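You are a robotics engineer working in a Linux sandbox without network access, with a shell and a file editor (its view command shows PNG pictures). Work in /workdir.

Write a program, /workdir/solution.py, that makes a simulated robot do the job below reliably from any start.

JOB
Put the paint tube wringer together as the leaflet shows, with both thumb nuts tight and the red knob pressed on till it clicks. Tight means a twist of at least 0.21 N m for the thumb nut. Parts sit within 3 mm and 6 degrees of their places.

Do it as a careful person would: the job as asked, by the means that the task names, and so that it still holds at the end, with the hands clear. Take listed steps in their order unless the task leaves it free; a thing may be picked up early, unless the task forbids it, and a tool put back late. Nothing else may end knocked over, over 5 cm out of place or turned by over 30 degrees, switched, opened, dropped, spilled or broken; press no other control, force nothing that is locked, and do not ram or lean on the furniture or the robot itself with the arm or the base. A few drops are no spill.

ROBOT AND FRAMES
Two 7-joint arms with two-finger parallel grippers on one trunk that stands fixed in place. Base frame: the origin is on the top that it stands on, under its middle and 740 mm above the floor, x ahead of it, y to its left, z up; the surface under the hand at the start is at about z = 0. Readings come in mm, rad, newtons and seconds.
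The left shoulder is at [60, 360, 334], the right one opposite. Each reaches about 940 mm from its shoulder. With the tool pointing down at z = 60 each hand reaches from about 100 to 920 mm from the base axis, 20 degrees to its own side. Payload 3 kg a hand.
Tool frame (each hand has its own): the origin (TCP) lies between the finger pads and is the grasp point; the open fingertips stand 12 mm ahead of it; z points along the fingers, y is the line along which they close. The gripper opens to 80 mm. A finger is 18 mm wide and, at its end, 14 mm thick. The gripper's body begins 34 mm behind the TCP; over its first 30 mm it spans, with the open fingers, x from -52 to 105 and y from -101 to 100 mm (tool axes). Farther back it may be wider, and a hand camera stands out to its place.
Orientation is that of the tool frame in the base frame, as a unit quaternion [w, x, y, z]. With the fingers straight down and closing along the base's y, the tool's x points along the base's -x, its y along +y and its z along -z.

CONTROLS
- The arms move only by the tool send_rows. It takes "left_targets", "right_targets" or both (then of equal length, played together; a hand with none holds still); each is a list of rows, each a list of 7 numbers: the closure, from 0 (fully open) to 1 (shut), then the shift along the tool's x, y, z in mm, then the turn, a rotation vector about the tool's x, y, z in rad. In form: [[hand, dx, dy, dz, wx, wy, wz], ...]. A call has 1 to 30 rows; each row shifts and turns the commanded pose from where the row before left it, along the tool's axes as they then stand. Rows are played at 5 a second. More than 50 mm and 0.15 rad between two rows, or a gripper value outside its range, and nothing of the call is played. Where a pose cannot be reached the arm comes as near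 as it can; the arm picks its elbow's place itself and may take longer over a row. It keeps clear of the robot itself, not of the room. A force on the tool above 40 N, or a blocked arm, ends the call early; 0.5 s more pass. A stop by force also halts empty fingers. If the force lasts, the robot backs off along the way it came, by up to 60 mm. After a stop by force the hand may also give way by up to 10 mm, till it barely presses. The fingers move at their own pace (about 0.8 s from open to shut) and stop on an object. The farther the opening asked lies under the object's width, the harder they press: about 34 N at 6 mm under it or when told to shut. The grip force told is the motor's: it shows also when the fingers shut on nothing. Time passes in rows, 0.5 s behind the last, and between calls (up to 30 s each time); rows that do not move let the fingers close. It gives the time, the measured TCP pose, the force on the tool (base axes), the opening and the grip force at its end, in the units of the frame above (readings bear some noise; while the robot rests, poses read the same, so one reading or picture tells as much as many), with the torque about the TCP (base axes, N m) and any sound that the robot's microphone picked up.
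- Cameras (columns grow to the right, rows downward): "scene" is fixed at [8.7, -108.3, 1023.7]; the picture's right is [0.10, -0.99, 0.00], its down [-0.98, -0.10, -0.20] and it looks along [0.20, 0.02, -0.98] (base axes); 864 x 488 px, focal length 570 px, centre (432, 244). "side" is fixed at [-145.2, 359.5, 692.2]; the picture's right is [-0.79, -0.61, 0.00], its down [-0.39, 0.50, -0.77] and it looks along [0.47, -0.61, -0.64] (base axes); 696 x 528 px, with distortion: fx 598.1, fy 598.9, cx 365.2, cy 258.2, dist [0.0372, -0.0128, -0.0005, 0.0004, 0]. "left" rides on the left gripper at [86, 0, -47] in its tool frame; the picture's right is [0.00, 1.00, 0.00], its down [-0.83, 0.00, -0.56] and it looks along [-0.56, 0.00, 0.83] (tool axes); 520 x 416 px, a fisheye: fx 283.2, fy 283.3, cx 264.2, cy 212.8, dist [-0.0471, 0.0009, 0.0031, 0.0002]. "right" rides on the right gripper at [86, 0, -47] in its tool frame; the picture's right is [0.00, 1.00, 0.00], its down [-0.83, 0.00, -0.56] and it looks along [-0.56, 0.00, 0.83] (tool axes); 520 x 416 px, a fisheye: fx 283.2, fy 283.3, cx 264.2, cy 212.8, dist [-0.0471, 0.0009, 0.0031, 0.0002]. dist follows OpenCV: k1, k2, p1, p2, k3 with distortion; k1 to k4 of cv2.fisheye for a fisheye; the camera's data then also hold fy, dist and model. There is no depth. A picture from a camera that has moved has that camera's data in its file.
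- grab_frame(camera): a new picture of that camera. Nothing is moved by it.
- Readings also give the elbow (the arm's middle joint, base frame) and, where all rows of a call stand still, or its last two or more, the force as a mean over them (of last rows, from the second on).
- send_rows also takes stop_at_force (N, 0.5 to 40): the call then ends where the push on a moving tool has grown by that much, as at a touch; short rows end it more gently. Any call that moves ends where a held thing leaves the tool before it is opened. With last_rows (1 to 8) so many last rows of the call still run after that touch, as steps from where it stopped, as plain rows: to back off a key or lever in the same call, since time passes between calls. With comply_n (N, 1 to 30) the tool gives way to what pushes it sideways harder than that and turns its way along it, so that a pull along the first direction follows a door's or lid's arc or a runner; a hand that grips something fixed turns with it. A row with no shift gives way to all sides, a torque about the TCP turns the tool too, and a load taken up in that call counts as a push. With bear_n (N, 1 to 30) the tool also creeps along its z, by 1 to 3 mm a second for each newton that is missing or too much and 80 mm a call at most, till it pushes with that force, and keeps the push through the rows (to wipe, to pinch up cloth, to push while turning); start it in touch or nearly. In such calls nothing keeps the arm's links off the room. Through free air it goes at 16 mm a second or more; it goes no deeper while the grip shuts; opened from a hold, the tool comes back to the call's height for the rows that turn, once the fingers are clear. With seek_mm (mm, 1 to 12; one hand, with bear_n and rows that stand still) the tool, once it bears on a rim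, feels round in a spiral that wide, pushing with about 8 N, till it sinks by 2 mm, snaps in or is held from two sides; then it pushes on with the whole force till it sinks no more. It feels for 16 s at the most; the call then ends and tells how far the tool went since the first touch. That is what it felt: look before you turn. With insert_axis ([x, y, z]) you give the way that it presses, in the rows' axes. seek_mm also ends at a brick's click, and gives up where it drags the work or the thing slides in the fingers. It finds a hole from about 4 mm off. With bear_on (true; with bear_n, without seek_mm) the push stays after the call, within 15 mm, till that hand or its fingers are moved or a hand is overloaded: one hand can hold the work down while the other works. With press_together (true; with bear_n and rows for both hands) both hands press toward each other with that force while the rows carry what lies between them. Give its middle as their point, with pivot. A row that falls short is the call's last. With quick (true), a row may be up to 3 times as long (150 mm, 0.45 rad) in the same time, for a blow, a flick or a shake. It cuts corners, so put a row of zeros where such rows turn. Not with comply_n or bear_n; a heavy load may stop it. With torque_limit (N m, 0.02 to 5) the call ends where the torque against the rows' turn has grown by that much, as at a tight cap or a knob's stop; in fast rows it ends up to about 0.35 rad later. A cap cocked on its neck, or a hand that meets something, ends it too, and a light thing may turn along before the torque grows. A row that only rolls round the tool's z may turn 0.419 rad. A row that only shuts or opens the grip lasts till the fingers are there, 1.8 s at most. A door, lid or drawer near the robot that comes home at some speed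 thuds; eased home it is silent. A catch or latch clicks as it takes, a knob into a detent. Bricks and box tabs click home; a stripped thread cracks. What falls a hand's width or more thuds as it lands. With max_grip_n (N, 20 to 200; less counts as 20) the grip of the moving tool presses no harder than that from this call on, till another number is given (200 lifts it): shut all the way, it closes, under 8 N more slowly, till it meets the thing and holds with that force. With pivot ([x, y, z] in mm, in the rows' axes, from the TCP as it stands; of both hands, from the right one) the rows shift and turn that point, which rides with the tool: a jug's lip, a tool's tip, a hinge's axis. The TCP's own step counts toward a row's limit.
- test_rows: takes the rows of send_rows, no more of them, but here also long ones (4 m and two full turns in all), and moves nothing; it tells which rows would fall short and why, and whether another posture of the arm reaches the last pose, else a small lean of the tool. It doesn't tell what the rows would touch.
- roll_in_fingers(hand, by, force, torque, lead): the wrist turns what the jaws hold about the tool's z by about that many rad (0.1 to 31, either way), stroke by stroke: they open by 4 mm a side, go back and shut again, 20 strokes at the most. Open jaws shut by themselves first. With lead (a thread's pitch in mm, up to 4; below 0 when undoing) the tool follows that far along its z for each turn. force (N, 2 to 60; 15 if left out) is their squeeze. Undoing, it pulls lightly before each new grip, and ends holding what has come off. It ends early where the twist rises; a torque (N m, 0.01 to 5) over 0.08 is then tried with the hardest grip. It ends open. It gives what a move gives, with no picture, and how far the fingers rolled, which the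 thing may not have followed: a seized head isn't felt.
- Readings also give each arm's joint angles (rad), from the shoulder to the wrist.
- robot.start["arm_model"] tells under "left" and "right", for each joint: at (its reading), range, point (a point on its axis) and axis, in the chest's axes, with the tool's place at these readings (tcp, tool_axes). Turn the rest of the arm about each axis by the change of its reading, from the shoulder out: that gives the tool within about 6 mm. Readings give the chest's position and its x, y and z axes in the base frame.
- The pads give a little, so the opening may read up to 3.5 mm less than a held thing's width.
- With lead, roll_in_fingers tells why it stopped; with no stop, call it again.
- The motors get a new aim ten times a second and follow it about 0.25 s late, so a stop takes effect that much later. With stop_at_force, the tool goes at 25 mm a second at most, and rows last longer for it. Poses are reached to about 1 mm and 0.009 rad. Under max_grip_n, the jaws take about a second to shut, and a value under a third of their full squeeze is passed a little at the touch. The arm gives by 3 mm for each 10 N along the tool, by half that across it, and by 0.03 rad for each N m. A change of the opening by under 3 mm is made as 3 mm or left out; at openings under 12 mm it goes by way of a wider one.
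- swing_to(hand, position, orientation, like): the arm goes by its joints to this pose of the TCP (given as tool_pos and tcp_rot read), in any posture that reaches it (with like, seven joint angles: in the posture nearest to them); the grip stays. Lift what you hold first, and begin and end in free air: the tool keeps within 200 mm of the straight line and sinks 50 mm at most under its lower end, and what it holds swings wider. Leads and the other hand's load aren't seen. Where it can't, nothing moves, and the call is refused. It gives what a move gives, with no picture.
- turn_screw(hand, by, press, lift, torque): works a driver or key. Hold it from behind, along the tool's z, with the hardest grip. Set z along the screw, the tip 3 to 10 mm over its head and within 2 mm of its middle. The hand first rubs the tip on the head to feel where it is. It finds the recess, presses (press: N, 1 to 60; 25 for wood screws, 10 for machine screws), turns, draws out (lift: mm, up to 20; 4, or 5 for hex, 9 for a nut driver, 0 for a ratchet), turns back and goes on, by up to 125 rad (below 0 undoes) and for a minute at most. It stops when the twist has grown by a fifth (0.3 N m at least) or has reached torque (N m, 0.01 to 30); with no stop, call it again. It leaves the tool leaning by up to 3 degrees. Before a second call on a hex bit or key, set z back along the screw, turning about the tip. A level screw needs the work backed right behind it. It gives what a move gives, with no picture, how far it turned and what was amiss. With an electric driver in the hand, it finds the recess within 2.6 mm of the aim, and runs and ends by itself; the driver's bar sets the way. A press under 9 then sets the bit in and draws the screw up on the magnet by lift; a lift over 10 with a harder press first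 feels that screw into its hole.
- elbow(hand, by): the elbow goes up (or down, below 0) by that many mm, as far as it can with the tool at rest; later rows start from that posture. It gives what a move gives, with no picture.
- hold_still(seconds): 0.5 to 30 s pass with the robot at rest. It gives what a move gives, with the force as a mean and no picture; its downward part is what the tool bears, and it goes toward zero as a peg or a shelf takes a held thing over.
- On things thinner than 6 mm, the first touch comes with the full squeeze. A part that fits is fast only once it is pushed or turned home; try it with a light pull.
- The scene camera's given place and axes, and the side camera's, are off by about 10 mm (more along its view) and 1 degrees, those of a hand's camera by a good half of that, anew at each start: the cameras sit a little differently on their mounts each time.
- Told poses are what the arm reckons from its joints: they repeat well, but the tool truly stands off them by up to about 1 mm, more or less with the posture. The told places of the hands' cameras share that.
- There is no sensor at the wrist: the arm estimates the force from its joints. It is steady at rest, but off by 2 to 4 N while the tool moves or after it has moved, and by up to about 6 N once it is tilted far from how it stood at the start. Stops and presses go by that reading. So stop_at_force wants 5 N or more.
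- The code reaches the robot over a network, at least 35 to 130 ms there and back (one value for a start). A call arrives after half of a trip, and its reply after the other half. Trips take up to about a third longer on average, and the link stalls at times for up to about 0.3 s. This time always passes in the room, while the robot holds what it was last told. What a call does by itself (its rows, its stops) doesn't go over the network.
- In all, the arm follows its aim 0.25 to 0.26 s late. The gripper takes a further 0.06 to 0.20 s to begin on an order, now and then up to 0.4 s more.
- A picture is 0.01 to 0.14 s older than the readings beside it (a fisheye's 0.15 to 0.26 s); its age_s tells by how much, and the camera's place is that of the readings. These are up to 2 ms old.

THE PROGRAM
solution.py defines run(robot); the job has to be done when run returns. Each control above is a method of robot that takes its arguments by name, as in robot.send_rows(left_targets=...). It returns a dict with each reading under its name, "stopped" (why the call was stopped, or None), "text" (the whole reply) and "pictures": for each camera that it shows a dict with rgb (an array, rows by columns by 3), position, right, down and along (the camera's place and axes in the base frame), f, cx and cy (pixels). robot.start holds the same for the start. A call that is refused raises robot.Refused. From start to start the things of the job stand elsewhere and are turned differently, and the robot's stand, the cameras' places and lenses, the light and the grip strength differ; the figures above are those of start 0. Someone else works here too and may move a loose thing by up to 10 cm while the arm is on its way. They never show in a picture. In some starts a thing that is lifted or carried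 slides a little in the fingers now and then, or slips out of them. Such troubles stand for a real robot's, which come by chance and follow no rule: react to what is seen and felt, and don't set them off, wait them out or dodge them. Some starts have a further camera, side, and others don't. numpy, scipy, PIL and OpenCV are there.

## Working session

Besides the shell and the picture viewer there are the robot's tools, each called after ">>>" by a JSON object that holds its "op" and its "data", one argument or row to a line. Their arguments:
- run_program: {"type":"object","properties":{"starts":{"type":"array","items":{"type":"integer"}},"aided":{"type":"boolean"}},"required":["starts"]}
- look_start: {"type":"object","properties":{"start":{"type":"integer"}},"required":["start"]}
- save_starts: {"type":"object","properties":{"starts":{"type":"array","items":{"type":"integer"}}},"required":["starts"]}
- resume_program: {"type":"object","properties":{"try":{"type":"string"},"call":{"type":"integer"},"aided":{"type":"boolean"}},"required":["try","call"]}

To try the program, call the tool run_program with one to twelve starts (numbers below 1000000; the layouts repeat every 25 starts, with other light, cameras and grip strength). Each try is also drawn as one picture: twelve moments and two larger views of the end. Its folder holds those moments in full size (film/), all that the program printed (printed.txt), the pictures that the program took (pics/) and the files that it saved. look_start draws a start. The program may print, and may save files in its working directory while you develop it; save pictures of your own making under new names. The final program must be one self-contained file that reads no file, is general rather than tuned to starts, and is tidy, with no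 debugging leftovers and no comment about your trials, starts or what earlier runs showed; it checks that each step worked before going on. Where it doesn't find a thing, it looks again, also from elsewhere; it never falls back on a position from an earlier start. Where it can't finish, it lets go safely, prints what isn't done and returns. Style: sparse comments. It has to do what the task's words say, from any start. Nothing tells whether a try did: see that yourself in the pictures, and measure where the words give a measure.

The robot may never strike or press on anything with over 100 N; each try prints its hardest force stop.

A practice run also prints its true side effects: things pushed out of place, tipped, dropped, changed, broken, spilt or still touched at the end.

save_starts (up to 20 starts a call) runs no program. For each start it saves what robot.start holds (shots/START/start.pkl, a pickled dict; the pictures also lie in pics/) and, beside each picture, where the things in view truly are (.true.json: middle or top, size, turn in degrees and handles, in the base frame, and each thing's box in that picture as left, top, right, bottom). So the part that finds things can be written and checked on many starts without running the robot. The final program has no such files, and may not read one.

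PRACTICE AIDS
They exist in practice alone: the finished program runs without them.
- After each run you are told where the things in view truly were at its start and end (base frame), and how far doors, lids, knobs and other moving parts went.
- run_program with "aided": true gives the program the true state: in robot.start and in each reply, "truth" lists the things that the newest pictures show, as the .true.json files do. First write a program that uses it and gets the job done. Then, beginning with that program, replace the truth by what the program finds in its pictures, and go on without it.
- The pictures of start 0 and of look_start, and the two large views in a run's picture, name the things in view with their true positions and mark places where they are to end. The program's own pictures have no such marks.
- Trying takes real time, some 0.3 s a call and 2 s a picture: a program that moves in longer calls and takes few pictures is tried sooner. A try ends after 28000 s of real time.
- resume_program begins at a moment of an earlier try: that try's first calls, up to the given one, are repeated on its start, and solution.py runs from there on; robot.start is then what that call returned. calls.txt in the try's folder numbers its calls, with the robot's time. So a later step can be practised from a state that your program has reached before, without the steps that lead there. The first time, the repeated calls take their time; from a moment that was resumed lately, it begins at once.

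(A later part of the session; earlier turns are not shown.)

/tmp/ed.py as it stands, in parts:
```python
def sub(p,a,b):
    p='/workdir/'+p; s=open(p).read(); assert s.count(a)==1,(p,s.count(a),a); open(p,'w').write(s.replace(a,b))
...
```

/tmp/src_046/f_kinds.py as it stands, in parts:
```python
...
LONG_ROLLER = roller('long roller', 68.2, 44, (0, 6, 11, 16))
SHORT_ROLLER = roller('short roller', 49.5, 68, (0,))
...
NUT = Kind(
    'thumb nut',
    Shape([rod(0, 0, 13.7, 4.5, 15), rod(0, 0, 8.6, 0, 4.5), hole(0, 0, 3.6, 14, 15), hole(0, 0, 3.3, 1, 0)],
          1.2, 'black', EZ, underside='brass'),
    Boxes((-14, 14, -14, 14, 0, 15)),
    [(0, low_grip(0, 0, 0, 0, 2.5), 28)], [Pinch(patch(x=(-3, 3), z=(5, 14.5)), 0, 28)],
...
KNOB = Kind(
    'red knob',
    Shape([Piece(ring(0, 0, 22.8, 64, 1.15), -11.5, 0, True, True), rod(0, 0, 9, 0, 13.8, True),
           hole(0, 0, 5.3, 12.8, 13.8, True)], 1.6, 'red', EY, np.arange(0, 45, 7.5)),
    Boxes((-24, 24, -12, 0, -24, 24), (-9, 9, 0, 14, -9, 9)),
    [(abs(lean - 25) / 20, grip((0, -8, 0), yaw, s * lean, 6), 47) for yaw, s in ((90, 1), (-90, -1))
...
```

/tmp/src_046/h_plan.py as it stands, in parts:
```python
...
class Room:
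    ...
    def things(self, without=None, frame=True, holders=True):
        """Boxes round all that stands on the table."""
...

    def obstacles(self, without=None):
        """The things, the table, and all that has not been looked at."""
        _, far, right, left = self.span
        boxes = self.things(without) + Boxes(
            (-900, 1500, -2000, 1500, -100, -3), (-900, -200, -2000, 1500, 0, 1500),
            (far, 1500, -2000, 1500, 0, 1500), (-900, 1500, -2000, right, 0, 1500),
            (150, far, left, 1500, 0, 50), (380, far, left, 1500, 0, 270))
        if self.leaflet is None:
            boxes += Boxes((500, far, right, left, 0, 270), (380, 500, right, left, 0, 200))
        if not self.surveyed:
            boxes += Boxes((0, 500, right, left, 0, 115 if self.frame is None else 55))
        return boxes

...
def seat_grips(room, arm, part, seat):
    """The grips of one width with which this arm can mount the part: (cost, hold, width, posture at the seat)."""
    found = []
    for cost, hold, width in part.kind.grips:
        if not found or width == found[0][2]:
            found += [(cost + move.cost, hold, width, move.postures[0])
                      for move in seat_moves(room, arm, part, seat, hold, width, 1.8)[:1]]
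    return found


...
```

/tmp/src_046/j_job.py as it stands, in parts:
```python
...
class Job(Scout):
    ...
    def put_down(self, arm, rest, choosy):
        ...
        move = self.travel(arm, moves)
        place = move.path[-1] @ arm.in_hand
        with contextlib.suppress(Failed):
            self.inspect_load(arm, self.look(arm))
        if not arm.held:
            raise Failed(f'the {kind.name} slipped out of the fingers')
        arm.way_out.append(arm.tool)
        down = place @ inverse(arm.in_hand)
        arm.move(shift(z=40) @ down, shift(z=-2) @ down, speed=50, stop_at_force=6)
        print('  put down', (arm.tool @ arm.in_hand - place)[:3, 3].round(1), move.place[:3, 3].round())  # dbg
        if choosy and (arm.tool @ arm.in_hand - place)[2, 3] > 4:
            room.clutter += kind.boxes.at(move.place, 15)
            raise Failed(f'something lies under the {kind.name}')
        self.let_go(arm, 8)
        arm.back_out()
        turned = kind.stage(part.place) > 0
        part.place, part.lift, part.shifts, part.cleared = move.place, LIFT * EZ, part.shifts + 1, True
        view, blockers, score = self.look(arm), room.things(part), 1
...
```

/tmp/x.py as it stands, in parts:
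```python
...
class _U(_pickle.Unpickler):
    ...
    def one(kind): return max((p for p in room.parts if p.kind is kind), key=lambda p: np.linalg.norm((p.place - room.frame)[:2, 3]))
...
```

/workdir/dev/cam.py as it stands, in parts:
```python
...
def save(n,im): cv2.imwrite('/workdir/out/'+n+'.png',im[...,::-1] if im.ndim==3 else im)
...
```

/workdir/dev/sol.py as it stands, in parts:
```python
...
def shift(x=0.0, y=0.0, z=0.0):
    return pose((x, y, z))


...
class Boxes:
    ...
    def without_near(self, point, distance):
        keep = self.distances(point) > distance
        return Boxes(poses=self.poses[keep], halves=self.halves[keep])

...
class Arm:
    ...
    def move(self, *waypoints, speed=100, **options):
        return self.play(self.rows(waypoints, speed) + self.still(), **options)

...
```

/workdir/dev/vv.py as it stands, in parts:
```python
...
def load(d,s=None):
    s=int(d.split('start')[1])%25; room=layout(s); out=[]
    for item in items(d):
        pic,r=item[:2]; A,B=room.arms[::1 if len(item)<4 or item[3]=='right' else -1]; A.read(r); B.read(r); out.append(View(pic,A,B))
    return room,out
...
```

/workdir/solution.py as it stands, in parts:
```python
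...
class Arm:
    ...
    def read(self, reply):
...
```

```bash
cd /workdir; python3 - <<'EOF'
import pickle
from PIL import Image
vs=[]
with open('runs/059_start5013/views.pkl','rb') as f:
    while True:
        try: vs.append(pickle.load(f)[0]['rgb'])
        except EOFError: break
o=Image.new('RGB',(1560,416))
for i,k in enumerate((55,56,66)): o.paste(Image.fromarray(vs[k]),(520*i,0))
o.save('/tmp/v.png')
EOF
grep -h -B2 "not between" runs/04[0-2]_*/out.txt runs/05[29]_*/out.txt | grep -v "^--" | cut -c1-100 | paste - - - | sed -E 's/ +/ /g' | cut -c1-200; grep -h -B6 "does not go in" runs/059_*/out.txt | cut -c1-170
```

```text
 above: 0.77 [ 1.15 -0.77 0.02 -0. 0. 0. ]	#52 down: 0.01 [-0.26 0.08 0.75 -0. 0. -0. ]	the thumb nut is not between the fingers; looking again
 above: 0.95 [ 0.45 0.79 0.27 -0. -0. -0. ]	#42 down: 0.06 [ 0.36 -0.47 0.95 -0.01 -0. 0. ]	the bridge plate is not between the fingers; looking again
 above: 0.61 [-0.13 -0.22 0.07 -0. -0. 0. ]	#11 down: 0.18 [-1.86 0.22 2.22 -0. -0. 0. ]	the thumb nut is not between the fingers; looking again
#46 above: 0.90 [ 0.29 0.27 0.02 -0. -0. 0. ]	#47 down: 0.08 [-0.6 0.07 -0.5 -0. -0. 0.01]	the brass block is not between the fingers; looking again
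#49 above: 0.81 [ 0.63 1.48 -0.02 0. -0. 0. ]	#50 down: 0.18 [-0.58 -0.62 0.74 0. -0. -0. ]	the thumb nut is not between the fingers; looking again
#23 above: 0.81 [ 1.21 0.62 0.03 0. -0. -0.01]	#24 down: 0.05 [-0.65 0.57 -0.94 0. -0. -0. ]	the brass block is not between the fingers; looking again
#54 above: 0.85 [-0.06 -1.1 -0.04 0. -0. 0. ]	#55 down: 0.06 [ 0.8 0.43 -2.34 0. -0. 0. ]	the thumb nut is not between the fingers; looking again
#51 above: 0.89 [ 0.33 -0.42 0.17 -0. 0. 0. ]	#52 down: 0.20 [ 0.15 0.16 1.16 0. 0. -0. ]	the tube guide is not between the fingers; looking again
#55 above: 0.85 [-1.25 -0.02 -0.01 0. 0. -0. ]	#56 down: 0.40 [ 0.61 0. 0.06 0. 0. -0. ]	the thumb nut is not between the fingers; looking again
#60 above: 0.82 [-1.33 -0.26 0.02 -0. 0. -0. ]	#61 down: 0.42 [ 0.89 1.3 1.31 -0. -0. 0. ]	the thumb nut is not between the fingers; looking again
#65 above: 0.84 [ 1.07 0.25 0.08 -0. 0. 0. ]	#66 down: 0.35 [-0.7 0.37 1.04 -0. -0. 0. ]	the thumb nut is not between the fingers; looking again
#70 above: 0.86 [-1.66 -0.29 0. 0. 0. -0. ]	#71 down: 0.34 [ 1.12 -0.5 1.37 0. -0. -0. ]	the thumb nut is not between the fingers; looking again
  in: False [ 0.1  0.1 47.2] [-0.5  0.2 -2.2]
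  seek: [ 0.8 -0.  46.5] : [[1.0, 0.0, 0.0], [0.0, 1.0, 0.0], [0.0, 0.0, 1.0]]
  in: False [ 0.8 -0.  46.5] [-0.5  0.3 -2.3]
  seek: [ 0.8 -0.  46.5] : [[1.0, 0.0, 0.0], [0.0, 1.0, 0.0], [0.0, 0.0, 1.0]]
  in: False [ 0.8 -0.  46.5] [-0.3  0.3 -2.4]
  seek: [ 0.8  0.2 45.5] : [[1.0, 0.0, 0.0], [0.0, 1.0, 0.0], [0.0, 0.0, 1.0]]
the long roller does not go in; trying again
--
  in: False [ 0.1 -0.4 47.4] [-1.2  1.2 -3.1]
  seek: [ 0.1 -0.2 46.6] : [[1.0, 0.0, 0.0], [0.0, 1.0, 0.0], [0.0, 0.0, 1.0]]
  in: False [ 0.1 -0.3 46.6] [-2.5 -0.3 -3.2]
  seek: [ 0.1 -0.3 46.6] : [[1.0, 0.0, 0.0], [0.0, 1.0, 0.0], [0.0, 0.0, 1.0]]
  in: False [ 0.1 -0.3 46.6] [-2.4 -0.3 -3.2]
  seek: [ 0.9 -0.3 46.3] : [[1.0, 0.0, 0.0], [0.0, 1.0, 0.0], [0.0, 0.0, 1.0]]
the long roller does not go in; trying again
--
  in: True [0.2 0.4 9.5] [ 0.8  1.  -1.8]
  seek: [0.2 0.5 7.2] stops so far: 3 | stopped in row 3 (right hand): the arm was blocked (arm near the robot's body); the commanded pose is now the measured one
  in: True [0.2 0.5 7.2] [ 0.5  1.4 -1.3]
  seek: [0.2 0.5 7.2] stops so far: 5 | stopped in row 1 (right hand): the arm was blocked (arm near the robot's body); the commanded pose is now the measured one
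  in: True [0.1 0.5 7. ] [ 0.6  1.5 -1.3]
  seek: [ 0.6 -0.8  5.7] stops so far: 7 | stopped in row 3 (right hand): the arm was blocked (arm near the robot's body); the commanded pose is now the measured one
the short roller does not go in; trying again
```

View /tmp/v.png

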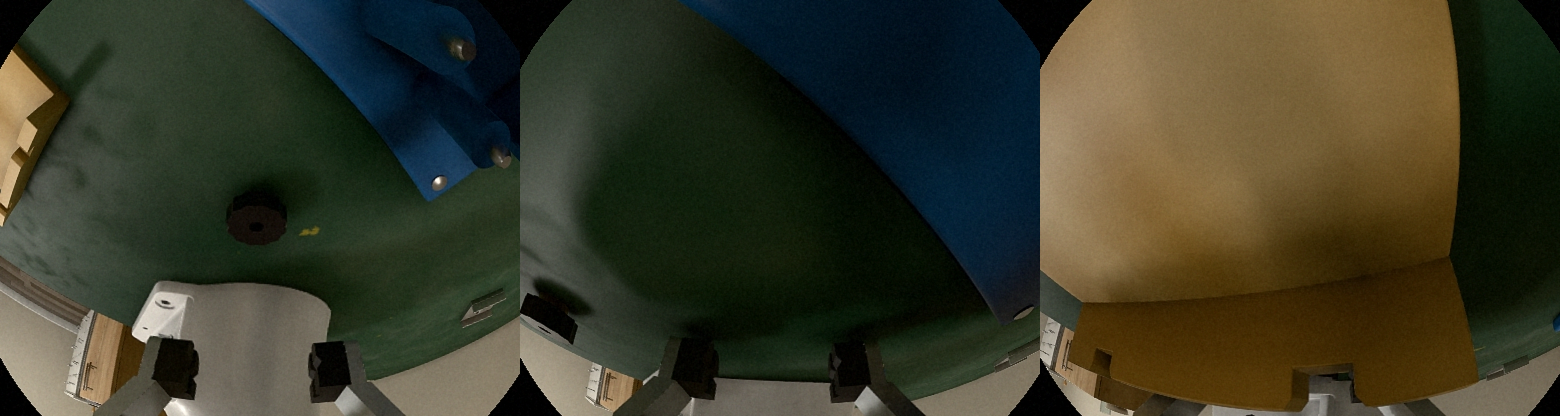

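```bash
cd /workdir; grep -n "CRADLE_BOXES =" -A3 src/e_shapes.py; grep -n "holders" src/*.py | cut -c1-170; for s in 5003 5005; do grep -n "step 0" -A6 runs/059_start$s/out.txt | cut -c1-120 | grep -v hemmed; grep -n -m2 -B5 "out of reach" runs/059_start$s/log.txt | sed -E 's/right_(moment|elbow|finger_force|tcp_rot|wrist_force|mean force|gripper_width)[^|]*\|//g' | grep -E "clock" | cut -c1-400; done
```

```text
131:CRADLE_BOXES = Boxes((-50, 50, -49, 49, -24, -18), (-50, 50, 40, 49, -24, 3), (-50, 50, -49, -40, -24, 3))
132-CHOCK_BOXES = Boxes((-30, 30, -16, 44, -29, -24), (-30, 30, -16, -12.5, -29, -13), (-30, 30, 0.5, 13, -29, -5))
133-LEAFLET_SHAPE = Shape([Piece([(0, 0), (2, 0), (162, 265), (160, 265)], -210, 210, True)], 8, 'grey')
134-LEAFLET_BOXES = (Boxes((0, 8, -212, 212, 0, 312)).at(spin(EY, 31))
src/h_plan.py:46:    def things(self, without=None, frame=True, holders=True):
src/h_plan.py:49:        for place, fixture, wanted in ((self.frame, FRAME_BOXES, frame), (self.cradle, CRADLE_BOXES, holders),
src/h_plan.py:50:                                       (self.chock, CHOCK_BOXES, holders)):
src/i_survey.py:199:        holders = kind not in (LONG_ROLLER, SHORT_ROLLER, KNOB)
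src/i_survey.py:200:        things, taken = room.things(), room.things(frame=False, holders=holders and not any_rest)
src/i_survey.py:221:            if score > SURE and part.overlap(room.things(holders=holders)) < 0.15:
src/i_survey.py:230:        views, blockers = self.views_of(self.right, point, (50, -70, 170), 85), room.things(holders=False)
src/j_job.py:114:        part, kind, blockers = move.part, move.part.kind, room.things(move.part, holders=False)
src/j_job.py:136:        place, blockers = part.place, self.room.things(part, holders=False)
15-long roller right direct 6.9 at 105.0
16-#10   above: 0.81 [ 0.06  0.68 -0.1   0.   -0.   -0.01]
17-#11   down: 0.71 [-0.12  0.64  1.09 -0.   -0.    0.  ]
18-#12   in hand: 0.83/0.83 [ 0.  -0.4  0. ] [-0.   1.  -0.2]  frame: 0.73 [-0.2  0.3  0.1]
19-#13   in hand: 0.82/0.83 [ 0.3 -0.5  0.2] [-0.   1.1 -0.3]  frame: 0.69 [-0.3  0.4  0.1]
164-    clock: 135.8 | right_tool_pos: [308.7, -249.7, 103.1] |      right_joint angles: [-0.323, -0.058, 0.288, 3.018, -1.597, -0.176, -0.007] |  right joints allow a turn about the tool's z of: [2.094, -4.014]
166-    clock: 136.7 | right_tool_pos: [309.4, -250.3, 102.8] |      right_joint angles: [-0.328, -0.049, 0.283, 3.012, -1.607, -0.183, -0.005] |  right joints allow a turn about the tool's z of: [2.094, -4.189]
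168:    clock: 137.7 | right_tool_pos: [309.6, -250.1, 100.7] |      right_joint angles: [-0.326, -0.042, 0.283, 3.016, -1.578, -0.178, -0.035] |  right hand out of reach, approached as far as the arm can: row 2 (row 2: joint 4 at its end (1 is at the shoulder); short by 4.0 mm and 0.0 rad) | right joints allow a turn about the tool's z of: [2.094, -4.014]
170:    clock: 138.7 | right_tool_pos: [309.6, -250.1, 100.7] |      right_joint angles: [-0.326, -0.042, 0.283, 3.016, -1.578, -0.18, -0.035] |  right hand out of reach, approached as far as the arm can: row 2 (row 2: joint 4 at its end (1 is at the shoulder); short by 3.0 mm and 0.0 rad) | right joints allow a turn about the tool's z of: [2.094, -4.014]
16-long roller right direct 7.4 at 112.7
17-#10   above: 0.79 [ 0.88 -0.45 -0.01  0.    0.   -0.  ]
18-#11   down: 0.76 [ 0.01  0.08  0.92  0.   -0.    0.  ]
19-#12   in hand: 0.84/0.84 [ 0.2 -0.7 -0.2] [-0.   0.7 -0.1]  frame: 0.75 [-0.2 -0.2  0.5]
158-    clock: 147.4 | right_tool_pos: [309.6, -250.4, 100.8] |      right_joint angles: [-0.393, -0.04, 0.351, 3.007, -1.609, -0.18, -0.005] |  right joints allow a turn about the tool's z of: [2.094, -4.014]
160-    clock: 151.4 | right_tool_pos: [309.6, -250.4, 100.8] |      right_joint angles: [-0.393, -0.04, 0.351, 3.007, -1.609, -0.18, -0.005] |  right joints allow a turn about the tool's z of: [2.094, -4.014]
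162:    clock: 164.2 | right_tool_pos: [309.6, -250.2, 100.0] |       right_joint angles: [-0.393, -0.037, 0.351, 3.009, -1.599, -0.176, -0.017] |  right hand out of reach, approached as far as the arm can: row 1, 2, 3, 4, 5, 6, 7, 8, 9, 10 (row 1: the arm would meet the robot's body; short by 0.0 mm and 0.0 rad) | right joints allow a turn about the tool's z of: [1.222, -0.349]
164:    clock: 164.9 | right_tool_pos: [309.6, -250.3, 100.0] |      right_joint angles: [-0.393, -0.037, 0.351, 3.009, -1.599, -0.176, -0.017] |  right hand out of reach, approached as far as the arm can: row 1 (row 1: joint 4 at its end (1 is at the shoulder); short by 3.0 mm and 0.0 rad) | right joints allow a turn about the tool's z of: [2.094, -4.014]
```

```bash
cd /workdir; for s in 5003 5005; do echo == $s; grep -A1 -E "^(7[0-9]|8[0-9]|9[0-9]|10[0-9]|11[0-5]) " runs/059_start$s/log.txt | grep -o -E "right_joint angles[^|]*|^[0-9]+ [a-z_]+|right_tool_pos[^|]*" | tr '\n' ' ' | sed -E 's/([0-9]+ (swing_to|send_rows|hold_still|grab_frame))/\n\1/g' | grep -E "swing|hold" | sed -E 's/right_(joint angles|tool_pos)//g'; done; echo; grep -n "step 1" -A28 runs/059_start71/out.txt | cut -c1-130 | grep -v -E "seek|in: True" | head -20
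```

```text
== 5003
70 swing_to : [293.7, -187.6, 200.6]  : [0.166, -0.183, 0.168, 2.674, -2.615, -0.539, 1.356]  
71 swing_to : [306.7, -236.4, 199.6]  : [-0.192, -0.264, 0.382, 2.721, -2.616, -0.532, 1.257]  
72 swing_to : [310.3, -250.8, 119.6]  : [-0.232, -0.028, 0.405, 2.761, -2.623, -0.243, 1.237]  73 test_rows 
74 hold_still : [310.3, -250.8, 119.2]  : [-0.232, -0.026, 0.407, 2.759, -2.627, -0.243, 1.239]  
77 hold_still : [310.1, -250.3, 103.7]  : [-0.377, -0.023, 0.368, 2.92, -1.957, -0.175, 0.382]  
94 hold_still : [309.0, -251.0, 129.0]  : [-0.592, -0.105, 0.665, 2.829, -2.328, -0.29, 0.866]  
96 swing_to : [309.2, -251.0, 128.2]  : [-0.593, -0.082, 0.637, 2.827, -2.304, -0.302, 0.831]  
97 swing_to : [309.9, -250.8, 125.5]  : [-0.639, -0.014, 0.714, 2.763, -2.471, -0.319, 1.042]  
98 swing_to : [309.6, -250.3, 122.9]  : [-0.087, 0.035, 0.185, 2.716, -2.567, -0.351, 1.157]  
99 swing_to : [310.4, -250.2, 119.8]  : [0.25, 0.075, -0.124, 2.674, -2.62, -0.387, 1.229]  
100 swing_to : [310.5, -250.2, 118.8]  : [0.302, 0.099, -0.126, 2.634, -2.723, -0.414, 1.365]  101 test_rows 
102 hold_still : [310.4, -250.5, 119.7]  : [0.302, 0.098, -0.126, 2.634, -2.724, -0.414, 1.368]  
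105 hold_still : [310.2, -250.6, 103.8]  : [0.257, 0.145, -0.108, 2.642, -2.646, -0.375, 1.257]  
115 hold_still : [310.2, -250.3, 120.1]  : [0.339, 0.098, -0.166, 2.634, -2.716, -0.421, 1.356]  
== 5005
70 hold_still : [309.9, -249.4, 118.8]  : [-0.374, -0.031, 0.52, 2.777, -2.539, -0.241, 1.131]  
73 hold_still : [310.0, -250.7, 104.3]  : [-0.408, -0.012, 0.412, 2.89, -2.061, -0.18, 0.496]  
89 hold_still : [309.0, -250.2, 129.2]  : [-0.604, -0.103, 0.684, 2.822, -2.344, -0.293, 0.881]  
91 swing_to : [309.2, -250.2, 128.6]  : [-0.614, -0.079, 0.682, 2.812, -2.356, -0.304, 0.899]  
92 swing_to : [309.3, -250.6, 125.7]  : [-0.642, -0.016, 0.719, 2.765, -2.475, -0.321, 1.035]  
93 swing_to : [309.8, -250.0, 123.1]  : [-0.119, 0.037, 0.225, 2.71, -2.588, -0.353, 1.183]  
94 swing_to : [309.9, -249.7, 119.6]  : [0.141, 0.079, -0.003, 2.667, -2.653, -0.386, 1.265]  
95 swing_to : [310.2, -249.5, 119.1]  : [0.183, 0.099, -0.007, 2.634, -2.733, -0.412, 1.375]  96 test_rows 
97 hold_still : [310.1, -249.4, 118.9]  : [0.183, 0.101, -0.007, 2.634, -2.733, -0.41, 1.374]  
100 hold_still : [310.3, -250.0, 103.7]  : [0.159, 0.147, 0.002, 2.635, -2.69, -0.37, 1.302]  
110 hold_still : [310.2, -249.3, 118.6]  : [0.218, 0.101, -0.044, 2.634, -2.721, -0.412, 1.361]  
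113 swing_to : [318.5, -260.6, 144.9]  : [0.211, -0.108, -0.063, 2.752, -2.723, -0.293, 1.41]  
114 swing_to : [429.4, -13.3, 190.6]  : [0.148, 0.122, 0.583, 2.73, -0.021, -0.354, 0.78]  
115 swing_to : [110.7, -139.0, 97.1]  : [0.045, 0.365, 1.286, 2.712, 2.67, -0.414, 0.176]  

27:[step 1 call 127 cpu 63] short roller right direct 10.6 at 229.7
28-#19   above: 0.88 [-0.26 -0.41 -0.13 -0.   -0.   -0.  ]
29-#20   down: 0.73 [ 0.09  0.52  0.6  -0.    0.   -0.  ]
30-#21   in hand: 0.88/0.89 [ 0.4  0.7 -0.2] [ 0.   0.8 -0.2]  frame: 0.69 [-0.9  0.5  1. ]
31-#22   in hand: 0.91/0.91 [ 0.6  0.7 -0.4] [ 0.   1.  -0.2]  frame: 0.67 [-0.8  0.5  0.9]
39-the short roller does not go in; trying again
40-#23   in hand: 0.88/0.88 [ 0.8  0.9 -0.4] [-0.   0.7 -0.2]#24   in hand: 0.90/0.89 [ 0.9  0.8 -0.4] [ 0.   0.7 -0.1]  frame: 0.
41-#25   in hand: 0.90/0.90 [ 1.   0.7 -0.5] [ 0.   0.7 -0.1]  frame: 0.63 [-0.8  0.5  1.1]
49-#26   seated: 0.70 1 [-0.7  1.1 -2. ] 2.0
50-[step 2 call 195 cpu 68] brass block right direct 9.9 at 318.0
51-#27   above: 0.78 [ 0.63  0.86  0.02  0.   -0.   -0.01]
52-#28   down: 0.84 [-0.1   0.05  0.46 -0.   -0.01  0.  ]
53-#29   in hand: 0.94/0.92 [-0.  -0.2 -0.2] [0.2 0.3 0.2]  frame: 0.72 [-0.7 -0.2  0.7]
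54-#30   in hand: 0.98/0.98 [ 0.  -0.3 -0.1] [0.4 0.7 0.5]  frame: 0.67 [-0.8  0.2  0.7]
55-  in: False [-0.4 -0.2  0.6] [ 1.4  0.1 -1.5]
```

```bash
cd /workdir; python3 - <<'EOF'
import sys; sys.path.insert(0,'/tmp')
from ed import *
sub('src/h_plan.py', """    def obstacles(self, without=None):
""", """    def screens(self, part):
        \"\"\"What may hide a loose part from view, leaving out what it rests in.\"\"\"
        return self.things(part, holders=part.kind not in HOLDER_KINDS).without_near(part.middle, 5)

    def obstacles(self, without=None):
""")
sub('src/i_survey.py', "holders = kind not in (LONG_ROLLER, SHORT_ROLLER, KNOB)", "holders = kind not in HOLDER_KINDS")
sub('src/j_job.py', "room.things(move.part, holders=False)", "room.screens(move.part)")
sub('src/j_job.py', "self.room.things(part, holders=False)", "self.room.screens(part)")
sub('src/j_job.py', """        arm.move(shift(z=40) @ down, shift(z=-2) @ down, speed=50, stop_at_force=6)
""", """        if not arm.move(shift(z=40) @ down, shift(z=6) @ down, speed=50, stop_at_force=6):
            arm.move(shift(z=-2) @ down, speed=10, stop_at_force=6)
""")
sub('src/h_plan.py', """    found = []
    for cost, hold, width in part.kind.grips:
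        if not found or width == found[0][2]:
            found += [(cost + move.cost, hold""", """    found = []
    # Close to its own foot an arm has little room to roll a nut.
    cramp = 10 * (part.kind is NUT and np.linalg.norm((room.frame @ seat)[:2, 3] - arm.chain.foot[:2]) < 225)
    for cost, hold, width in part.kind.grips:
        if not found or width == found[0][2]:
            found += [(cost + cramp + move.cost, hold""")
EOF
tail -22 src/f_kinds.py
```

```text
    ROLLS + [(4, spin(EY, angle)) for angle in range(60, 301, 30)], ROLLS, [(0, [shift(y=-36), shift(y=-22), shift()])],
    [UPRIGHT, (0, spin(EX, -45)), (0, spin(EX, -90)), (1, spin(EX, 90))], 29)

STEPS = [(LONG_ROLLER, shift(z=44)), (SHORT_ROLLER, shift(z=68)),
         (BLOCK, shift(0, STUD_Y, 72)), (BLOCK, shift(0, -STUD_Y, 72)), (BRIDGE, shift(z=TOP)),
         (NUT, shift(STUD_X, STUD_Y, TOP + 8)), (NUT, shift(-STUD_X, -STUD_Y, TOP + 8)),
         (GUIDE, shift(PEG_X, 0, 50)), (KNOB, shift(0, -67, 44))]


class Part:
    def __init__(self, kind, place):
        self.kind, self.place, self.lift = kind, place, LIFT * EZ
        self.mounted, self.cleared, self.shifts = False, False, 0

    @property
    def middle(self):
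        return carry(self.place, self.kind.shape.middle)

    def overlap(self, boxes):
        return boxes.contain(carry(self.place, self.kind.shape.inner)).mean()
```

```bash
cd /workdir; python3 - <<'EOF'
import sys; sys.path.insert(0,'/tmp')
from ed import *
sub('src/h_plan.py', """leaving out what it rests in.\"\"\"
        return self.things(part, holders=part.kind not in HOLDER_KINDS).without_near(part.middle, 5)""", """leaving out the holders for those that come in one.\"\"\"
        return self.things(part, holders=part.kind not in IN_HOLDERS)""")
sub('src/i_survey.py', "holders = kind not in HOLDER_KINDS", "holders = kind not in IN_HOLDERS")
sub('src/f_kinds.py', """
STEPS = [(LONG""", """
IN_HOLDERS = (LONG_ROLLER, SHORT_ROLLER, KNOB)
STEPS = [(LONG""")
EOF
dev/res.sh; python3 -c "import ast;ast.parse(open('/workdir/solution.py').read())"; grep -n "def shows" -A10 src/g_view.py
```

```text
59:    def shows(self, shape, place, blockers):
60-        return self.sees(carry(place, shape.points[::5]), blockers).mean() > 0.4
61-
62-    def colour(self, names, pixels):
63-        """How surely each pixel has one of the named colours."""
64-        values = self.sample(self.chroma, pixels)
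65-        depths = [np.minimum(values - COLOURS[name][::2], COLOURS[name][1::2] - values).min(-1) for name in names]
66-        return np.clip(0.5 + np.max(depths, 0) / 0.07, 0, 1)
67-
68-    def sample(self, image, pixels):
69-        pixels = pixels.astype(np.float32)
```

>>> {"op": "run_program", "data": {
  "starts": [96,121,246,296,5013,5020,5022,5023,5024,5026,5028,5030],
  "aided": true
}}

```text
start 96: the program ran to its end; ended at 1601 s after 707 calls; force stops 2, the hardest at 41 N; side effects: none; picture: runs/060_start96/film.png
truly, at the start (base frame, mm): long axle roller middle [213.0, -277.0, 24.0], turned -21.0 degrees; short axle roller middle [164.0, -248.0, 24.0], turned -21.0 degrees; brass pressure block middle [141.0, -155.0, 9.0], turned 84.0 degrees; brass pressure block middle [355.0, -338.0, 9.0], turned 43.0 degrees; bridge plate middle [241.0, -649.0, 4.0], turned -110.0 degrees; tube guide middle [341.0, -578.0, 8.0], turned 168.0 degrees; thumb nut middle [39.0, -603.0, 8.0], turned 166.0 degrees; thumb nut middle [331.0, -384.0, 8.0], turned -4.0 degrees; red hand knob middle [306.0, -228.0, 29.0], turned 86.0 degrees; wringer leaflet middle [495.0, -486.0, 133.0], turned -89.0 degrees; wheel chock middle [307.0, -215.0, 12.0], turned -94.0 degrees
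truly, at the end (base frame, mm): long axle roller middle [260.0, -409.0, 44.0], turned 180.0 degrees; short axle roller middle [260.0, -400.0, 68.0], turned 0.0 degrees; brass pressure block middle [260.0, -355.0, 81.0], turned 90.0 degrees; brass pressure block middle [260.0, -445.0, 81.0], turned 90.0 degrees; bridge plate middle [260.0, -401.0, 95.0], turned -90.0 degrees; tube guide middle [217.0, -400.0, 58.0], turned -90.0 degrees; thumb nut middle [277.0, -355.0, 106.0], turned -169.0 degrees; thumb nut middle [243.0, -445.0, 106.0], turned 7.0 degrees; red hand knob middle [260.0, -466.0, 44.0], turned 180.0 degrees; wringer leaflet middle [495.0, -486.0, 133.0], turned -89.0 degrees
the right arm was stopped: stopped (right hand): the held thing left the tool; the command
the brass block slipped out of the fingers; looking again
the right arm was stopped: stopped (right hand): the held thing left the tool; the command
the brass block may not lie as it was put down; looking again
The wringer is put together.

start 121: the program ran to its end; ended at 1410 s after 621 calls; force stops 0; side effects: none; picture: runs/060_start121/film.png
truly, at the start (base frame, mm): long axle roller middle [213.0, -277.0, 24.0], turned -21.0 degrees; short axle roller middle [164.0, -248.0, 24.0], turned -21.0 degrees; brass pressure block middle [141.0, -155.0, 9.0], turned 84.0 degrees; brass pressure block middle [355.0, -338.0, 9.0], turned 43.0 degrees; bridge plate middle [241.0, -649.0, 4.0], turned -110.0 degrees; tube guide middle [341.0, -578.0, 8.0], turned 168.0 degrees; thumb nut middle [39.0, -603.0, 8.0], turned 166.0 degrees; thumb nut middle [331.0, -384.0, 8.0], turned -4.0 degrees; red hand knob middle [306.0, -228.0, 29.0], turned 86.0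 degrees; wringer leaflet middle [495.0, -486.0, 133.0], turned -89.0 degrees; wheel chock middle [307.0, -215.0, 12.0], turned -94.0 degrees
truly, at the end (base frame, mm): long axle roller middle [260.0, -409.0, 44.0], turned 0.0 degrees; short axle roller middle [260.0, -400.0, 68.0], turned 0.0 degrees; brass pressure block middle [260.0, -355.0, 81.0], turned -90.0 degrees; brass pressure block middle [260.0, -445.0, 81.0], turned 90.0 degrees; bridge plate middle [260.0, -401.0, 95.0], turned -90.0 degrees; tube guide middle [217.0, -400.0, 58.0], turned -90.0 degrees; thumb nut middle [243.0, -445.0, 106.0], turned -138.0 degrees; thumb nut middle [277.0, -355.0, 106.0], turned -86.0 degrees; red hand knob middle [260.0, -466.0, 44.0], turned -180.0 degrees; wringer leaflet middle [495.0, -486.0, 133.0], turned -89.0 degrees
the right arm was stopped: stopped (right hand): the held thing left the tool; the command
the right arm was stopped: stopped (right hand): the held thing left the tool; the command
The wringer is put together.

start 246: the program ran to its end; ended at 1642 s after 771 calls; force stops 1, the hardest at 42 N; side effects: none; picture: runs/060_start246/film.png
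truly, at the start (base frame, mm): long axle roller middle [213.0, -277.0, 24.0], turned -21.0 degrees; short axle roller middle [164.0, -248.0, 24.0], turned -21.0 degrees; brass pressure block middle [141.0, -155.0, 9.0], turned 84.0 degrees; brass pressure block middle [355.0, -338.0, 9.0], turned 43.0 degrees; bridge plate middle [241.0, -649.0, 4.0], turned -110.0 degrees; tube guide middle [341.0, -578.0, 8.0], turned 168.0 degrees; thumb nut middle [39.0, -603.0, 8.0], turned 166.0 degrees; thumb nut middle [331.0, -384.0, 8.0], turned -4.0 degrees; red hand knob middle [306.0, -228.0, 29.0], turned 86.0 degrees; wringer leaflet middle [495.0, -486.0, 133.0], turned -89.0 degrees; wheel chock middle [307.0, -215.0, 12.0], turned -94.0 degrees
truly, at the end (base frame, mm): long axle roller middle [260.0, -409.0, 44.0], turned 0.0 degrees; short axle roller middle [260.0, -399.0, 68.0], turned 180.0 degrees; brass pressure block middle [260.0, -355.0, 81.0], turned 90.0 degrees; brass pressure block middle [260.0, -445.0, 81.0], turned -90.0 degrees; bridge plate middle [261.0, -400.0, 95.0], turned -90.0 degrees; tube guide middle [217.0, -400.0, 58.0], turned -90.0 degrees; thumb nut middle [277.0, -355.0, 106.0], turned 171.0 degrees; thumb nut middle [243.0, -445.0, 106.0], turned 32.0 degrees; red hand knob middle [260.0, -466.0, 44.0], turned -180.0 degrees; wringer leaflet middle [495.0, -486.0, 133.0], turned -89.0 degrees; mold board middle [260.0, 530.0, 45.0], turned -90.0 degrees
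the brass block is not between the fingers; looking again
the brass block slipped out of the fingers; looking again
the brass block may not lie as it was put down; looking again
the brass block may not lie as it was put down; looking again
The wringer is put together.

start 296: the program ran to its end; ended at 1765 s after 997 calls; force stops 0; side effects: none; picture: runs/060_start296/film.png
truly, at the start (base frame, mm): long axle roller middle [213.0, -277.0, 24.0], turned -21.0 degrees; short axle roller middle [164.0, -248.0, 24.0], turned -21.0 degrees; brass pressure block middle [141.0, -155.0, 9.0], turned 84.0 degrees; brass pressure block middle [355.0, -338.0, 9.0], turned 43.0 degrees; bridge plate middle [241.0, -649.0, 4.0], turned -110.0 degrees; tube guide middle [341.0, -578.0, 8.0], turned 168.0 degrees; thumb nut middle [39.0, -603.0, 8.0], turned 166.0 degrees; thumb nut middle [331.0, -384.0, 8.0], turned -4.0 degrees; red hand knob middle [306.0, -228.0, 29.0], turned 86.0 degrees; wringer leaflet middle [495.0, -486.0, 133.0], turned -89.0 degrees; wheel chock middle [307.0, -215.0, 12.0], turned -94.0 degrees
truly, at the end (base frame, mm): long axle roller middle [260.0, -410.0, 44.0], turned -180.0 degrees; short axle roller middle [260.0, -401.0, 68.0], turned 0.0 degrees; brass pressure block middle [260.0, -445.0, 81.0], turned -90.0 degrees; brass pressure block middle [260.0, -355.0, 81.0], turned 90.0 degrees; bridge plate middle [260.0, -399.0, 95.0], turned 90.0 degrees; tube guide middle [341.0, -578.0, 8.0], turned 168.0 degrees; thumb nut middle [226.0, -588.0, 14.0], turned 30.0 degrees; thumb nut middle [277.0, -355.0, 106.0], turned -7.0 degrees; red hand knob middle [306.0, -228.0, 29.0], turned 86.0 degrees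; wringer leaflet middle [495.0, -486.0, 133.0], turned -89.0 degrees; mold board middle [260.0, 530.0, 45.0], turned -90.0 degrees
the right arm was stopped: stopped (right hand): the held thing left the tool; the command
the brass block slipped out of the fingers; looking again
the brass block may not lie as it was put down; looking again
the right arm found no way; trying again
the right arm found no way; trying again
the right arm found no way; looking again
the right arm was stopped: stopped (right hand): the held thing left the tool; the command
the thumb nut slipped out of the fingers; looking again
the thumb nut may not lie as it was put down; looking again
the thumb nut may not lie as it was put down; looking again
the right arm was stopped: stopped (right hand): the held thing left the tool; the command
the thumb nut slipped out of the fingers; looking again
the thumb nut slipped out of the fingers; looking again
the thumb nut may not lie as it was put down; looking again
Stopped, since too many recoveries (dev). Not done: thumb nut, tube guide, red knob

start 5013: the program ran to its end; ended at 1517 s after 766 calls; force stops 0; side effects: none; picture: runs/060_start5013/film.png
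truly, at the start (base frame, mm): long axle roller middle [149.0, -119.0, 24.0], turned -12.0 degrees; short axle roller middle [96.0, -99.0, 24.0], turned -12.0 degrees; brass pressure block middle [226.0, -270.0, 9.0], turned -90.0 degrees; brass pressure block middle [186.0, -213.0, 9.0], turned 155.0 degrees; bridge plate middle [250.0, -427.0, 4.0], turned -91.0 degrees; tube guide middle [238.0, -588.0, 8.0], turned 63.0 degrees; thumb nut middle [307.0, -144.0, 8.0], turned 60.0 degrees; thumb nut middle [171.0, -268.0, 8.0], turned -46.0 degrees; red hand knob middle [370.0, -17.0, 29.0], turned 101.0 degrees; wringer leaflet middle [541.0, -160.0, 133.0], turned -84.0 degrees; wheel chock middle [367.0, -4.0, 12.0], turned -79.0 degrees
truly, at the end (base frame, mm): long axle roller middle [310.0, -259.0, 44.0], turned 0.0 degrees; short axle roller middle [310.0, -250.0, 68.0], turned 0.0 degrees; brass pressure block middle [310.0, -205.0, 81.0], turned -90.0 degrees; brass pressure block middle [310.0, -295.0, 81.0], turned -90.0 degrees; bridge plate middle [310.0, -250.0, 95.0], turned -90.0 degrees; tube guide middle [267.0, -250.0, 58.0], turned 90.0 degrees; thumb nut middle [327.0, -205.0, 106.0], turned -79.0 degrees; thumb nut middle [293.0, -295.0, 106.0], turned -106.0 degrees; red hand knob middle [310.0, -316.0, 44.0], turned 180.0 degrees; pink mold half middle [306.0, 508.0, 13.0], turned -87.0 degrees; mold board middle [310.0, 680.0, 45.0], turned -90.0 degrees; blue mold half middle [216.0, 508.0, 10.0], turned -87.0 degrees; pressure plate middle [399.0, 455.0, 5.0], turned -92.0 degrees; wooden wedge middle [255.0, 428.0, 8.0], turned -87.0 degrees
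the brass block may not lie as it was put down; looking again
the right arm was stopped: stopped (right hand): the held thing left the tool; the command
the tube guide slipped out of the fingers; looking again
The wringer is put together.

start 5020: the program ran to its end; ended at 1047 s after 470 calls; force stops 0; side effects: none; picture: runs/060_start5020/film.png
truly, at the start (base frame, mm): long axle roller middle [133.0, -167.0, 24.0], turned -27.0 degrees; short axle roller middle [87.0, -133.0, 24.0], turned -27.0 degrees; brass pressure block middle [239.0, -562.0, 9.0], turned -129.0 degrees; brass pressure block middle [282.0, -523.0, 9.0], turned 65.0 degrees; bridge plate middle [316.0, -434.0, 4.0], turned -82.0 degrees; tube guide middle [420.0, -252.0, 8.0], turned -94.0 degrees; thumb nut middle [160.0, -561.0, 8.0], turned -29.0 degrees; thumb nut middle [117.0, -624.0, 8.0], turned -155.0 degrees; red hand knob middle [263.0, -11.0, 29.0], turned 76.0 degrees; wringer leaflet middle [594.0, -209.0, 133.0], turned -99.0 degrees; wheel chock middle [266.0, 2.0, 12.0], turned -104.0 degrees
truly, at the end (base frame, mm): long axle roller middle [310.0, -259.0, 44.0], turned 0.0 degrees; short axle roller middle [310.0, -250.0, 68.0], turned 180.0 degrees; brass pressure block middle [310.0, -295.0, 81.0], turned -90.0 degrees; brass pressure block middle [310.0, -205.0, 81.0], turned 90.0 degrees; bridge plate middle [310.0, -249.0, 95.0], turned -90.0 degrees; tube guide middle [267.0, -250.0, 58.0], turned -90.0 degrees; thumb nut middle [293.0, -295.0, 106.0], turned 77.0 degrees; thumb nut middle [327.0, -205.0, 106.0], turned 67.0 degrees; red hand knob middle [311.0, -316.0, 44.0], turned 4.0 degrees; pressure plate middle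 [399.0, 455.0, 5.0], turned -92.0 degrees
The wringer is put together.

start 5022: the program ran to its end; ended at 1228 s after 579 calls; force stops 0; side effects: none; picture: runs/060_start5022/film.png
truly, at the start (base frame, mm): long axle roller middle [160.0, 2.0, 24.0], turned -14.0 degrees; short axle roller middle [108.0, 25.0, 24.0], turned -14.0 degrees; brass pressure block middle [373.0, -172.0, 9.0], turned 132.0 degrees; brass pressure block middle [232.0, -427.0, 9.0], turned 57.0 degrees; bridge plate middle [324.0, -364.0, 4.0], turned -98.0 degrees; tube guide middle [156.0, -179.0, 8.0], turned -11.0 degrees; thumb nut middle [249.0, -258.0, 8.0], turned -111.0 degrees; thumb nut middle [408.0, -424.0, 8.0], turned 165.0 degrees; red hand knob middle [394.0, -70.0, 29.0], turned 93.0 degrees; wringer leaflet middle [579.0, -152.0, 133.0], turned -96.0 degrees; wheel chock middle [393.0, -57.0, 12.0], turned -87.0 degrees
truly, at the end (base frame, mm): long axle roller middle [310.0, -159.0, 44.0], turned -1.0 degrees; short axle roller middle [310.0, -150.0, 67.0], turned 0.0 degrees; brass pressure block middle [310.0, -195.0, 81.0], turned 90.0 degrees; brass pressure block middle [310.0, -105.0, 81.0], turned 90.0 degrees; bridge plate middle [310.0, -149.0, 95.0], turned 90.0 degrees; tube guide middle [267.0, -150.0, 58.0], turned 90.0 degrees; thumb nut middle [293.0, -195.0, 106.0], turned -111.0 degrees; thumb nut middle [327.0, -105.0, 106.0], turned 22.0 degrees; red hand knob middle [309.0, -216.0, 44.0], turned 179.0 degrees; pressure plate middle [399.0, 555.0, 5.0], turned -92.0 degrees; wooden wedge middle [255.0, 484.0, 8.0], turned -94.0 degrees
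the short roller may not lie as it was put down; looking again
the thumb nut is not between the fingers; looking again
The wringer is put together.

start 5023: the program ran to its end; ended at 1186 s after 542 calls; force stops 0; side effects: none; picture: runs/060_start5023/film.png
truly, at the start (base frame, mm): long axle roller middle [242.0, -111.0, 24.0], turned 13.0 degrees; short axle roller middle [185.0, -114.0, 24.0], turned 13.0 degrees; brass pressure block middle [253.0, -659.0, 9.0], turned 178.0 degrees; brass pressure block middle [208.0, -534.0, 9.0], turned 160.0 degrees; bridge plate middle [351.0, -525.0, 4.0], turned -121.0 degrees; tube guide middle [255.0, -778.0, 8.0], turned -76.0 degrees; thumb nut middle [334.0, -646.0, 8.0], turned 33.0 degrees; thumb nut middle [184.0, -485.0, 8.0], turned 57.0 degrees; red hand knob middle [341.0, -156.0, 29.0], turned 97.0 degrees; wheel chock middle [339.0, -143.0, 12.0], turned -83.0 degrees; wringer leaflet middle [583.0, -302.0, 133.0], turned -93.0 degrees; roller cradle middle [213.0, -108.0, 14.0], turned -77.0 degrees
truly, at the end (base frame, mm): long axle roller middle [310.0, -359.0, 44.0], turned 0.0 degrees; short axle roller middle [310.0, -350.0, 67.0], turned 0.0 degrees; brass pressure block middle [310.0, -305.0, 81.0], turned 90.0 degrees; brass pressure block middle [310.0, -395.0, 81.0], turned -90.0 degrees; bridge plate middle [310.0, -350.0, 95.0], turned -90.0 degrees; tube guide middle [267.0, -350.0, 58.0], turned 90.0 degrees; thumb nut middle [327.0, -305.0, 106.0], turned -96.0 degrees; thumb nut middle [293.0, -395.0, 106.0], turned 109.0 degrees; red hand knob middle [310.0, -416.0, 44.0], turned 179.0 degrees; mold board middle [310.0, 580.0, 45.0], turned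 -90.0 degrees; pink mold half middle [306.0, 408.0, 13.0], turned -87.0 degrees
the thumb nut is not between the fingers; looking again
the right hand met something on its way; trying again
The wringer is put together.

start 5024: the program ran to its end; ended at 1136 s after 527 calls; force stops 0; side effects: none; picture: runs/060_start5024/film.png
truly, at the start (base frame, mm): long axle roller middle [222.0, -181.0, 24.0], turned -18.0 degrees; short axle roller middle [172.0, -154.0, 24.0], turned -18.0 degrees; brass pressure block middle [394.0, -410.0, 9.0], turned 44.0 degrees; brass pressure block middle [386.0, -486.0, 9.0], turned -167.0 degrees; bridge plate middle [326.0, -502.0, 4.0], turned -84.0 degrees; tube guide middle [192.0, -536.0, 8.0], turned -96.0 degrees; thumb nut middle [188.0, -646.0, 8.0], turned 79.0 degrees; thumb nut middle [233.0, -716.0, 8.0], turned 50.0 degrees; red hand knob middle [361.0, -200.0, 29.0], turned 81.0 degrees; wringer leaflet middle [552.0, -266.0, 133.0], turned -91.0 degrees; wheel chock middle [363.0, -187.0, 12.0], turned -99.0 degrees
truly, at the end (base frame, mm): long axle roller middle [310.0, -359.0, 44.0], turned 0.0 degrees; short axle roller middle [310.0, -350.0, 67.0], turned 0.0 degrees; brass pressure block middle [310.0, -305.0, 81.0], turned 90.0 degrees; brass pressure block middle [310.0, -395.0, 81.0], turned 90.0 degrees; bridge plate middle [310.0, -350.0, 95.0], turned -90.0 degrees; tube guide middle [268.0, -350.0, 58.0], turned -90.0 degrees; thumb nut middle [327.0, -305.0, 106.0], turned 96.0 degrees; thumb nut middle [293.0, -395.0, 106.0], turned -180.0 degrees; red hand knob middle [310.0, -416.0, 44.0], turned 179.0 degrees; mold board middle [310.0, 580.0, 45.0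], turned -90.0 degrees; pink mold half middle [306.0, 408.0, 13.0], turned -87.0 degrees
the brass block may not lie as it was put down; looking again
the right arm was stopped: stopped (right hand): the arm was blocked (arm near the robot's
The wringer is put together.

start 5026: the program ran to its end; ended at 1073 s after 482 calls; force stops 0; side effects: none; picture: runs/060_start5026/film.png
truly, at the start (base frame, mm): long axle roller middle [238.0, -165.0, 24.0], turned -22.0 degrees; short axle roller middle [189.0, -136.0, 24.0], turned -22.0 degrees; brass pressure block middle [93.0, -689.0, 9.0], turned -177.0 degrees; brass pressure block middle [215.0, -384.0, 9.0], turned -29.0 degrees; bridge plate middle [329.0, -513.0, 4.0], turned -106.0 degrees; tube guide middle [496.0, -603.0, 8.0], turned 21.0 degrees; thumb nut middle [94.0, -582.0, 8.0], turned 6.0 degrees; thumb nut middle [368.0, -733.0, 8.0], turned -132.0 degrees; red hand knob middle [375.0, -161.0, 29.0], turned 127.0 degrees; wringer leaflet middle [584.0, -271.0, 133.0], turned -91.0 degrees; wheel chock middle [367.0, -151.0, 12.0], turned -53.0 degrees
truly, at the end (base frame, mm): long axle roller middle [310.0, -359.0, 44.0], turned -1.0 degrees; short axle roller middle [310.0, -350.0, 67.0], turned 0.0 degrees; brass pressure block middle [310.0, -305.0, 81.0], turned 90.0 degrees; brass pressure block middle [310.0, -395.0, 81.0], turned -90.0 degrees; bridge plate middle [310.0, -349.0, 95.0], turned -90.0 degrees; tube guide middle [267.0, -349.0, 58.0], turned 90.0 degrees; thumb nut middle [293.0, -395.0, 106.0], turned 33.0 degrees; thumb nut middle [327.0, -305.0, 106.0], turned -9.0 degrees; red hand knob middle [310.0, -416.0, 44.0], turned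 179.0 degrees; mold board middle [310.0, 580.0, 45.0], turned -90.0 degrees; pink mold half middle [306.0, 408.0, 13.0], turned -87.0 degrees; long mold wall middle [236.0, 767.0, 24.0], turned -90.0 degrees
The wringer is put together.

start 5028: the program ran to its end; ended at 1163 s after 559 calls; force stops 0; side effects: none; picture: runs/060_start5028/film.png
truly, at the start (base frame, mm): long axle roller middle [265.0, -81.0, 24.0], turned 13.0 degrees; short axle roller middle [208.0, -84.0, 24.0], turned 13.0 degrees; brass pressure block middle [126.0, -226.0, 9.0], turned 28.0 degrees; brass pressure block middle [191.0, -490.0, 9.0], turned -132.0 degrees; bridge plate middle [334.0, -407.0, 4.0], turned -100.0 degrees; tube guide middle [398.0, -283.0, 8.0], turned 71.0 degrees; thumb nut middle [454.0, -533.0, 8.0], turned -48.0 degrees; thumb nut middle [362.0, -671.0, 8.0], turned -37.0 degrees; red hand knob middle [374.0, -51.0, 29.0], turned 96.0 degrees; wringer leaflet middle [572.0, -220.0, 133.0], turned -82.0 degrees; wheel chock middle [373.0, -38.0, 12.0], turned -84.0 degrees
truly, at the end (base frame, mm): long axle roller middle [310.0, -259.0, 44.0], turned 0.0 degrees; short axle roller middle [310.0, -249.0, 67.0], turned 0.0 degrees; brass pressure block middle [310.0, -295.0, 81.0], turned 90.0 degrees; bridge plate middle [311.0, -249.0, 95.0], turned -90.0 degrees; tube guide middle [267.0, -250.0, 58.0], turned 91.0 degrees; thumb nut middle [327.0, -205.0, 106.0], turned -35.0 degrees; thumb nut middle [293.0, -295.0, 106.0], turned -145.0 degrees; red hand knob middle [310.0, -316.0, 44.0], turned 178.0 degrees; pink mold half middle [306.0, 508.0, 13.0], turned -87.0 degrees; mold board middle [310.0, 680.0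, 45.0], turned -90.0 degrees; pressure plate middle [399.0, 455.0, 5.0], turned -92.0 degrees; wooden wedge middle [255.0, 428.0, 8.0], turned -87.0 degrees
the long roller does not go in; trying again
the tube guide is not where it was; looking again
The wringer is put together.

start 5030: the program ran to its end; ended at 1180 s after 536 calls; force stops 1, the hardest at 40 N; side effects: none; picture: runs/060_start5030/film.png
truly, at the start (base frame, mm): long axle roller middle [167.0, -148.0, 24.0], turned 1.0 degrees; short axle roller middle [111.0, -139.0, 24.0], turned 1.0 degrees; brass pressure block middle [289.0, -156.0, 9.0], turned 51.0 degrees; brass pressure block middle [305.0, -661.0, 9.0], turned 64.0 degrees; bridge plate middle [249.0, -398.0, 4.0], turned -66.0 degrees; tube guide middle [213.0, -538.0, 8.0], turned 113.0 degrees; thumb nut middle [358.0, -339.0, 8.0], turned 123.0 degrees; thumb nut middle [330.0, -539.0, 8.0], turned 169.0 degrees; red hand knob middle [341.0, -25.0, 29.0], turned 63.0 degrees; wringer leaflet middle [557.0, -312.0, 133.0], turned -94.0 degrees; wheel chock middle [346.0, -13.0, 12.0], turned -117.0 degrees
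truly, at the end (base frame, mm): long axle roller middle [310.0, -259.0, 44.0], turned 0.0 degrees; short axle roller middle [310.0, -250.0, 68.0], turned 0.0 degrees; brass pressure block middle [310.0, -295.0, 81.0], turned 90.0 degrees; brass pressure block middle [310.0, -205.0, 81.0], turned 90.0 degrees; bridge plate middle [310.0, -250.0, 95.0], turned -90.0 degrees; tube guide middle [267.0, -250.0, 58.0], turned -90.0 degrees; thumb nut middle [293.0, -295.0, 106.0], turned 113.0 degrees; thumb nut middle [327.0, -205.0, 106.0], turned -121.0 degrees; red hand knob middle [310.0, -316.0, 44.0], turned 180.0 degrees; pink mold half middle [306.0, 508.0, 13.0], turned -87.0 degrees; pressure plate middle [399.0, 455.0, 5.0], turned -92.0 degrees; wooden wedge middle [255.0, 428.0, 8.0], turned -87.0 degrees
the brass block may not lie as it was put down; looking again
The wringer is put together.
```

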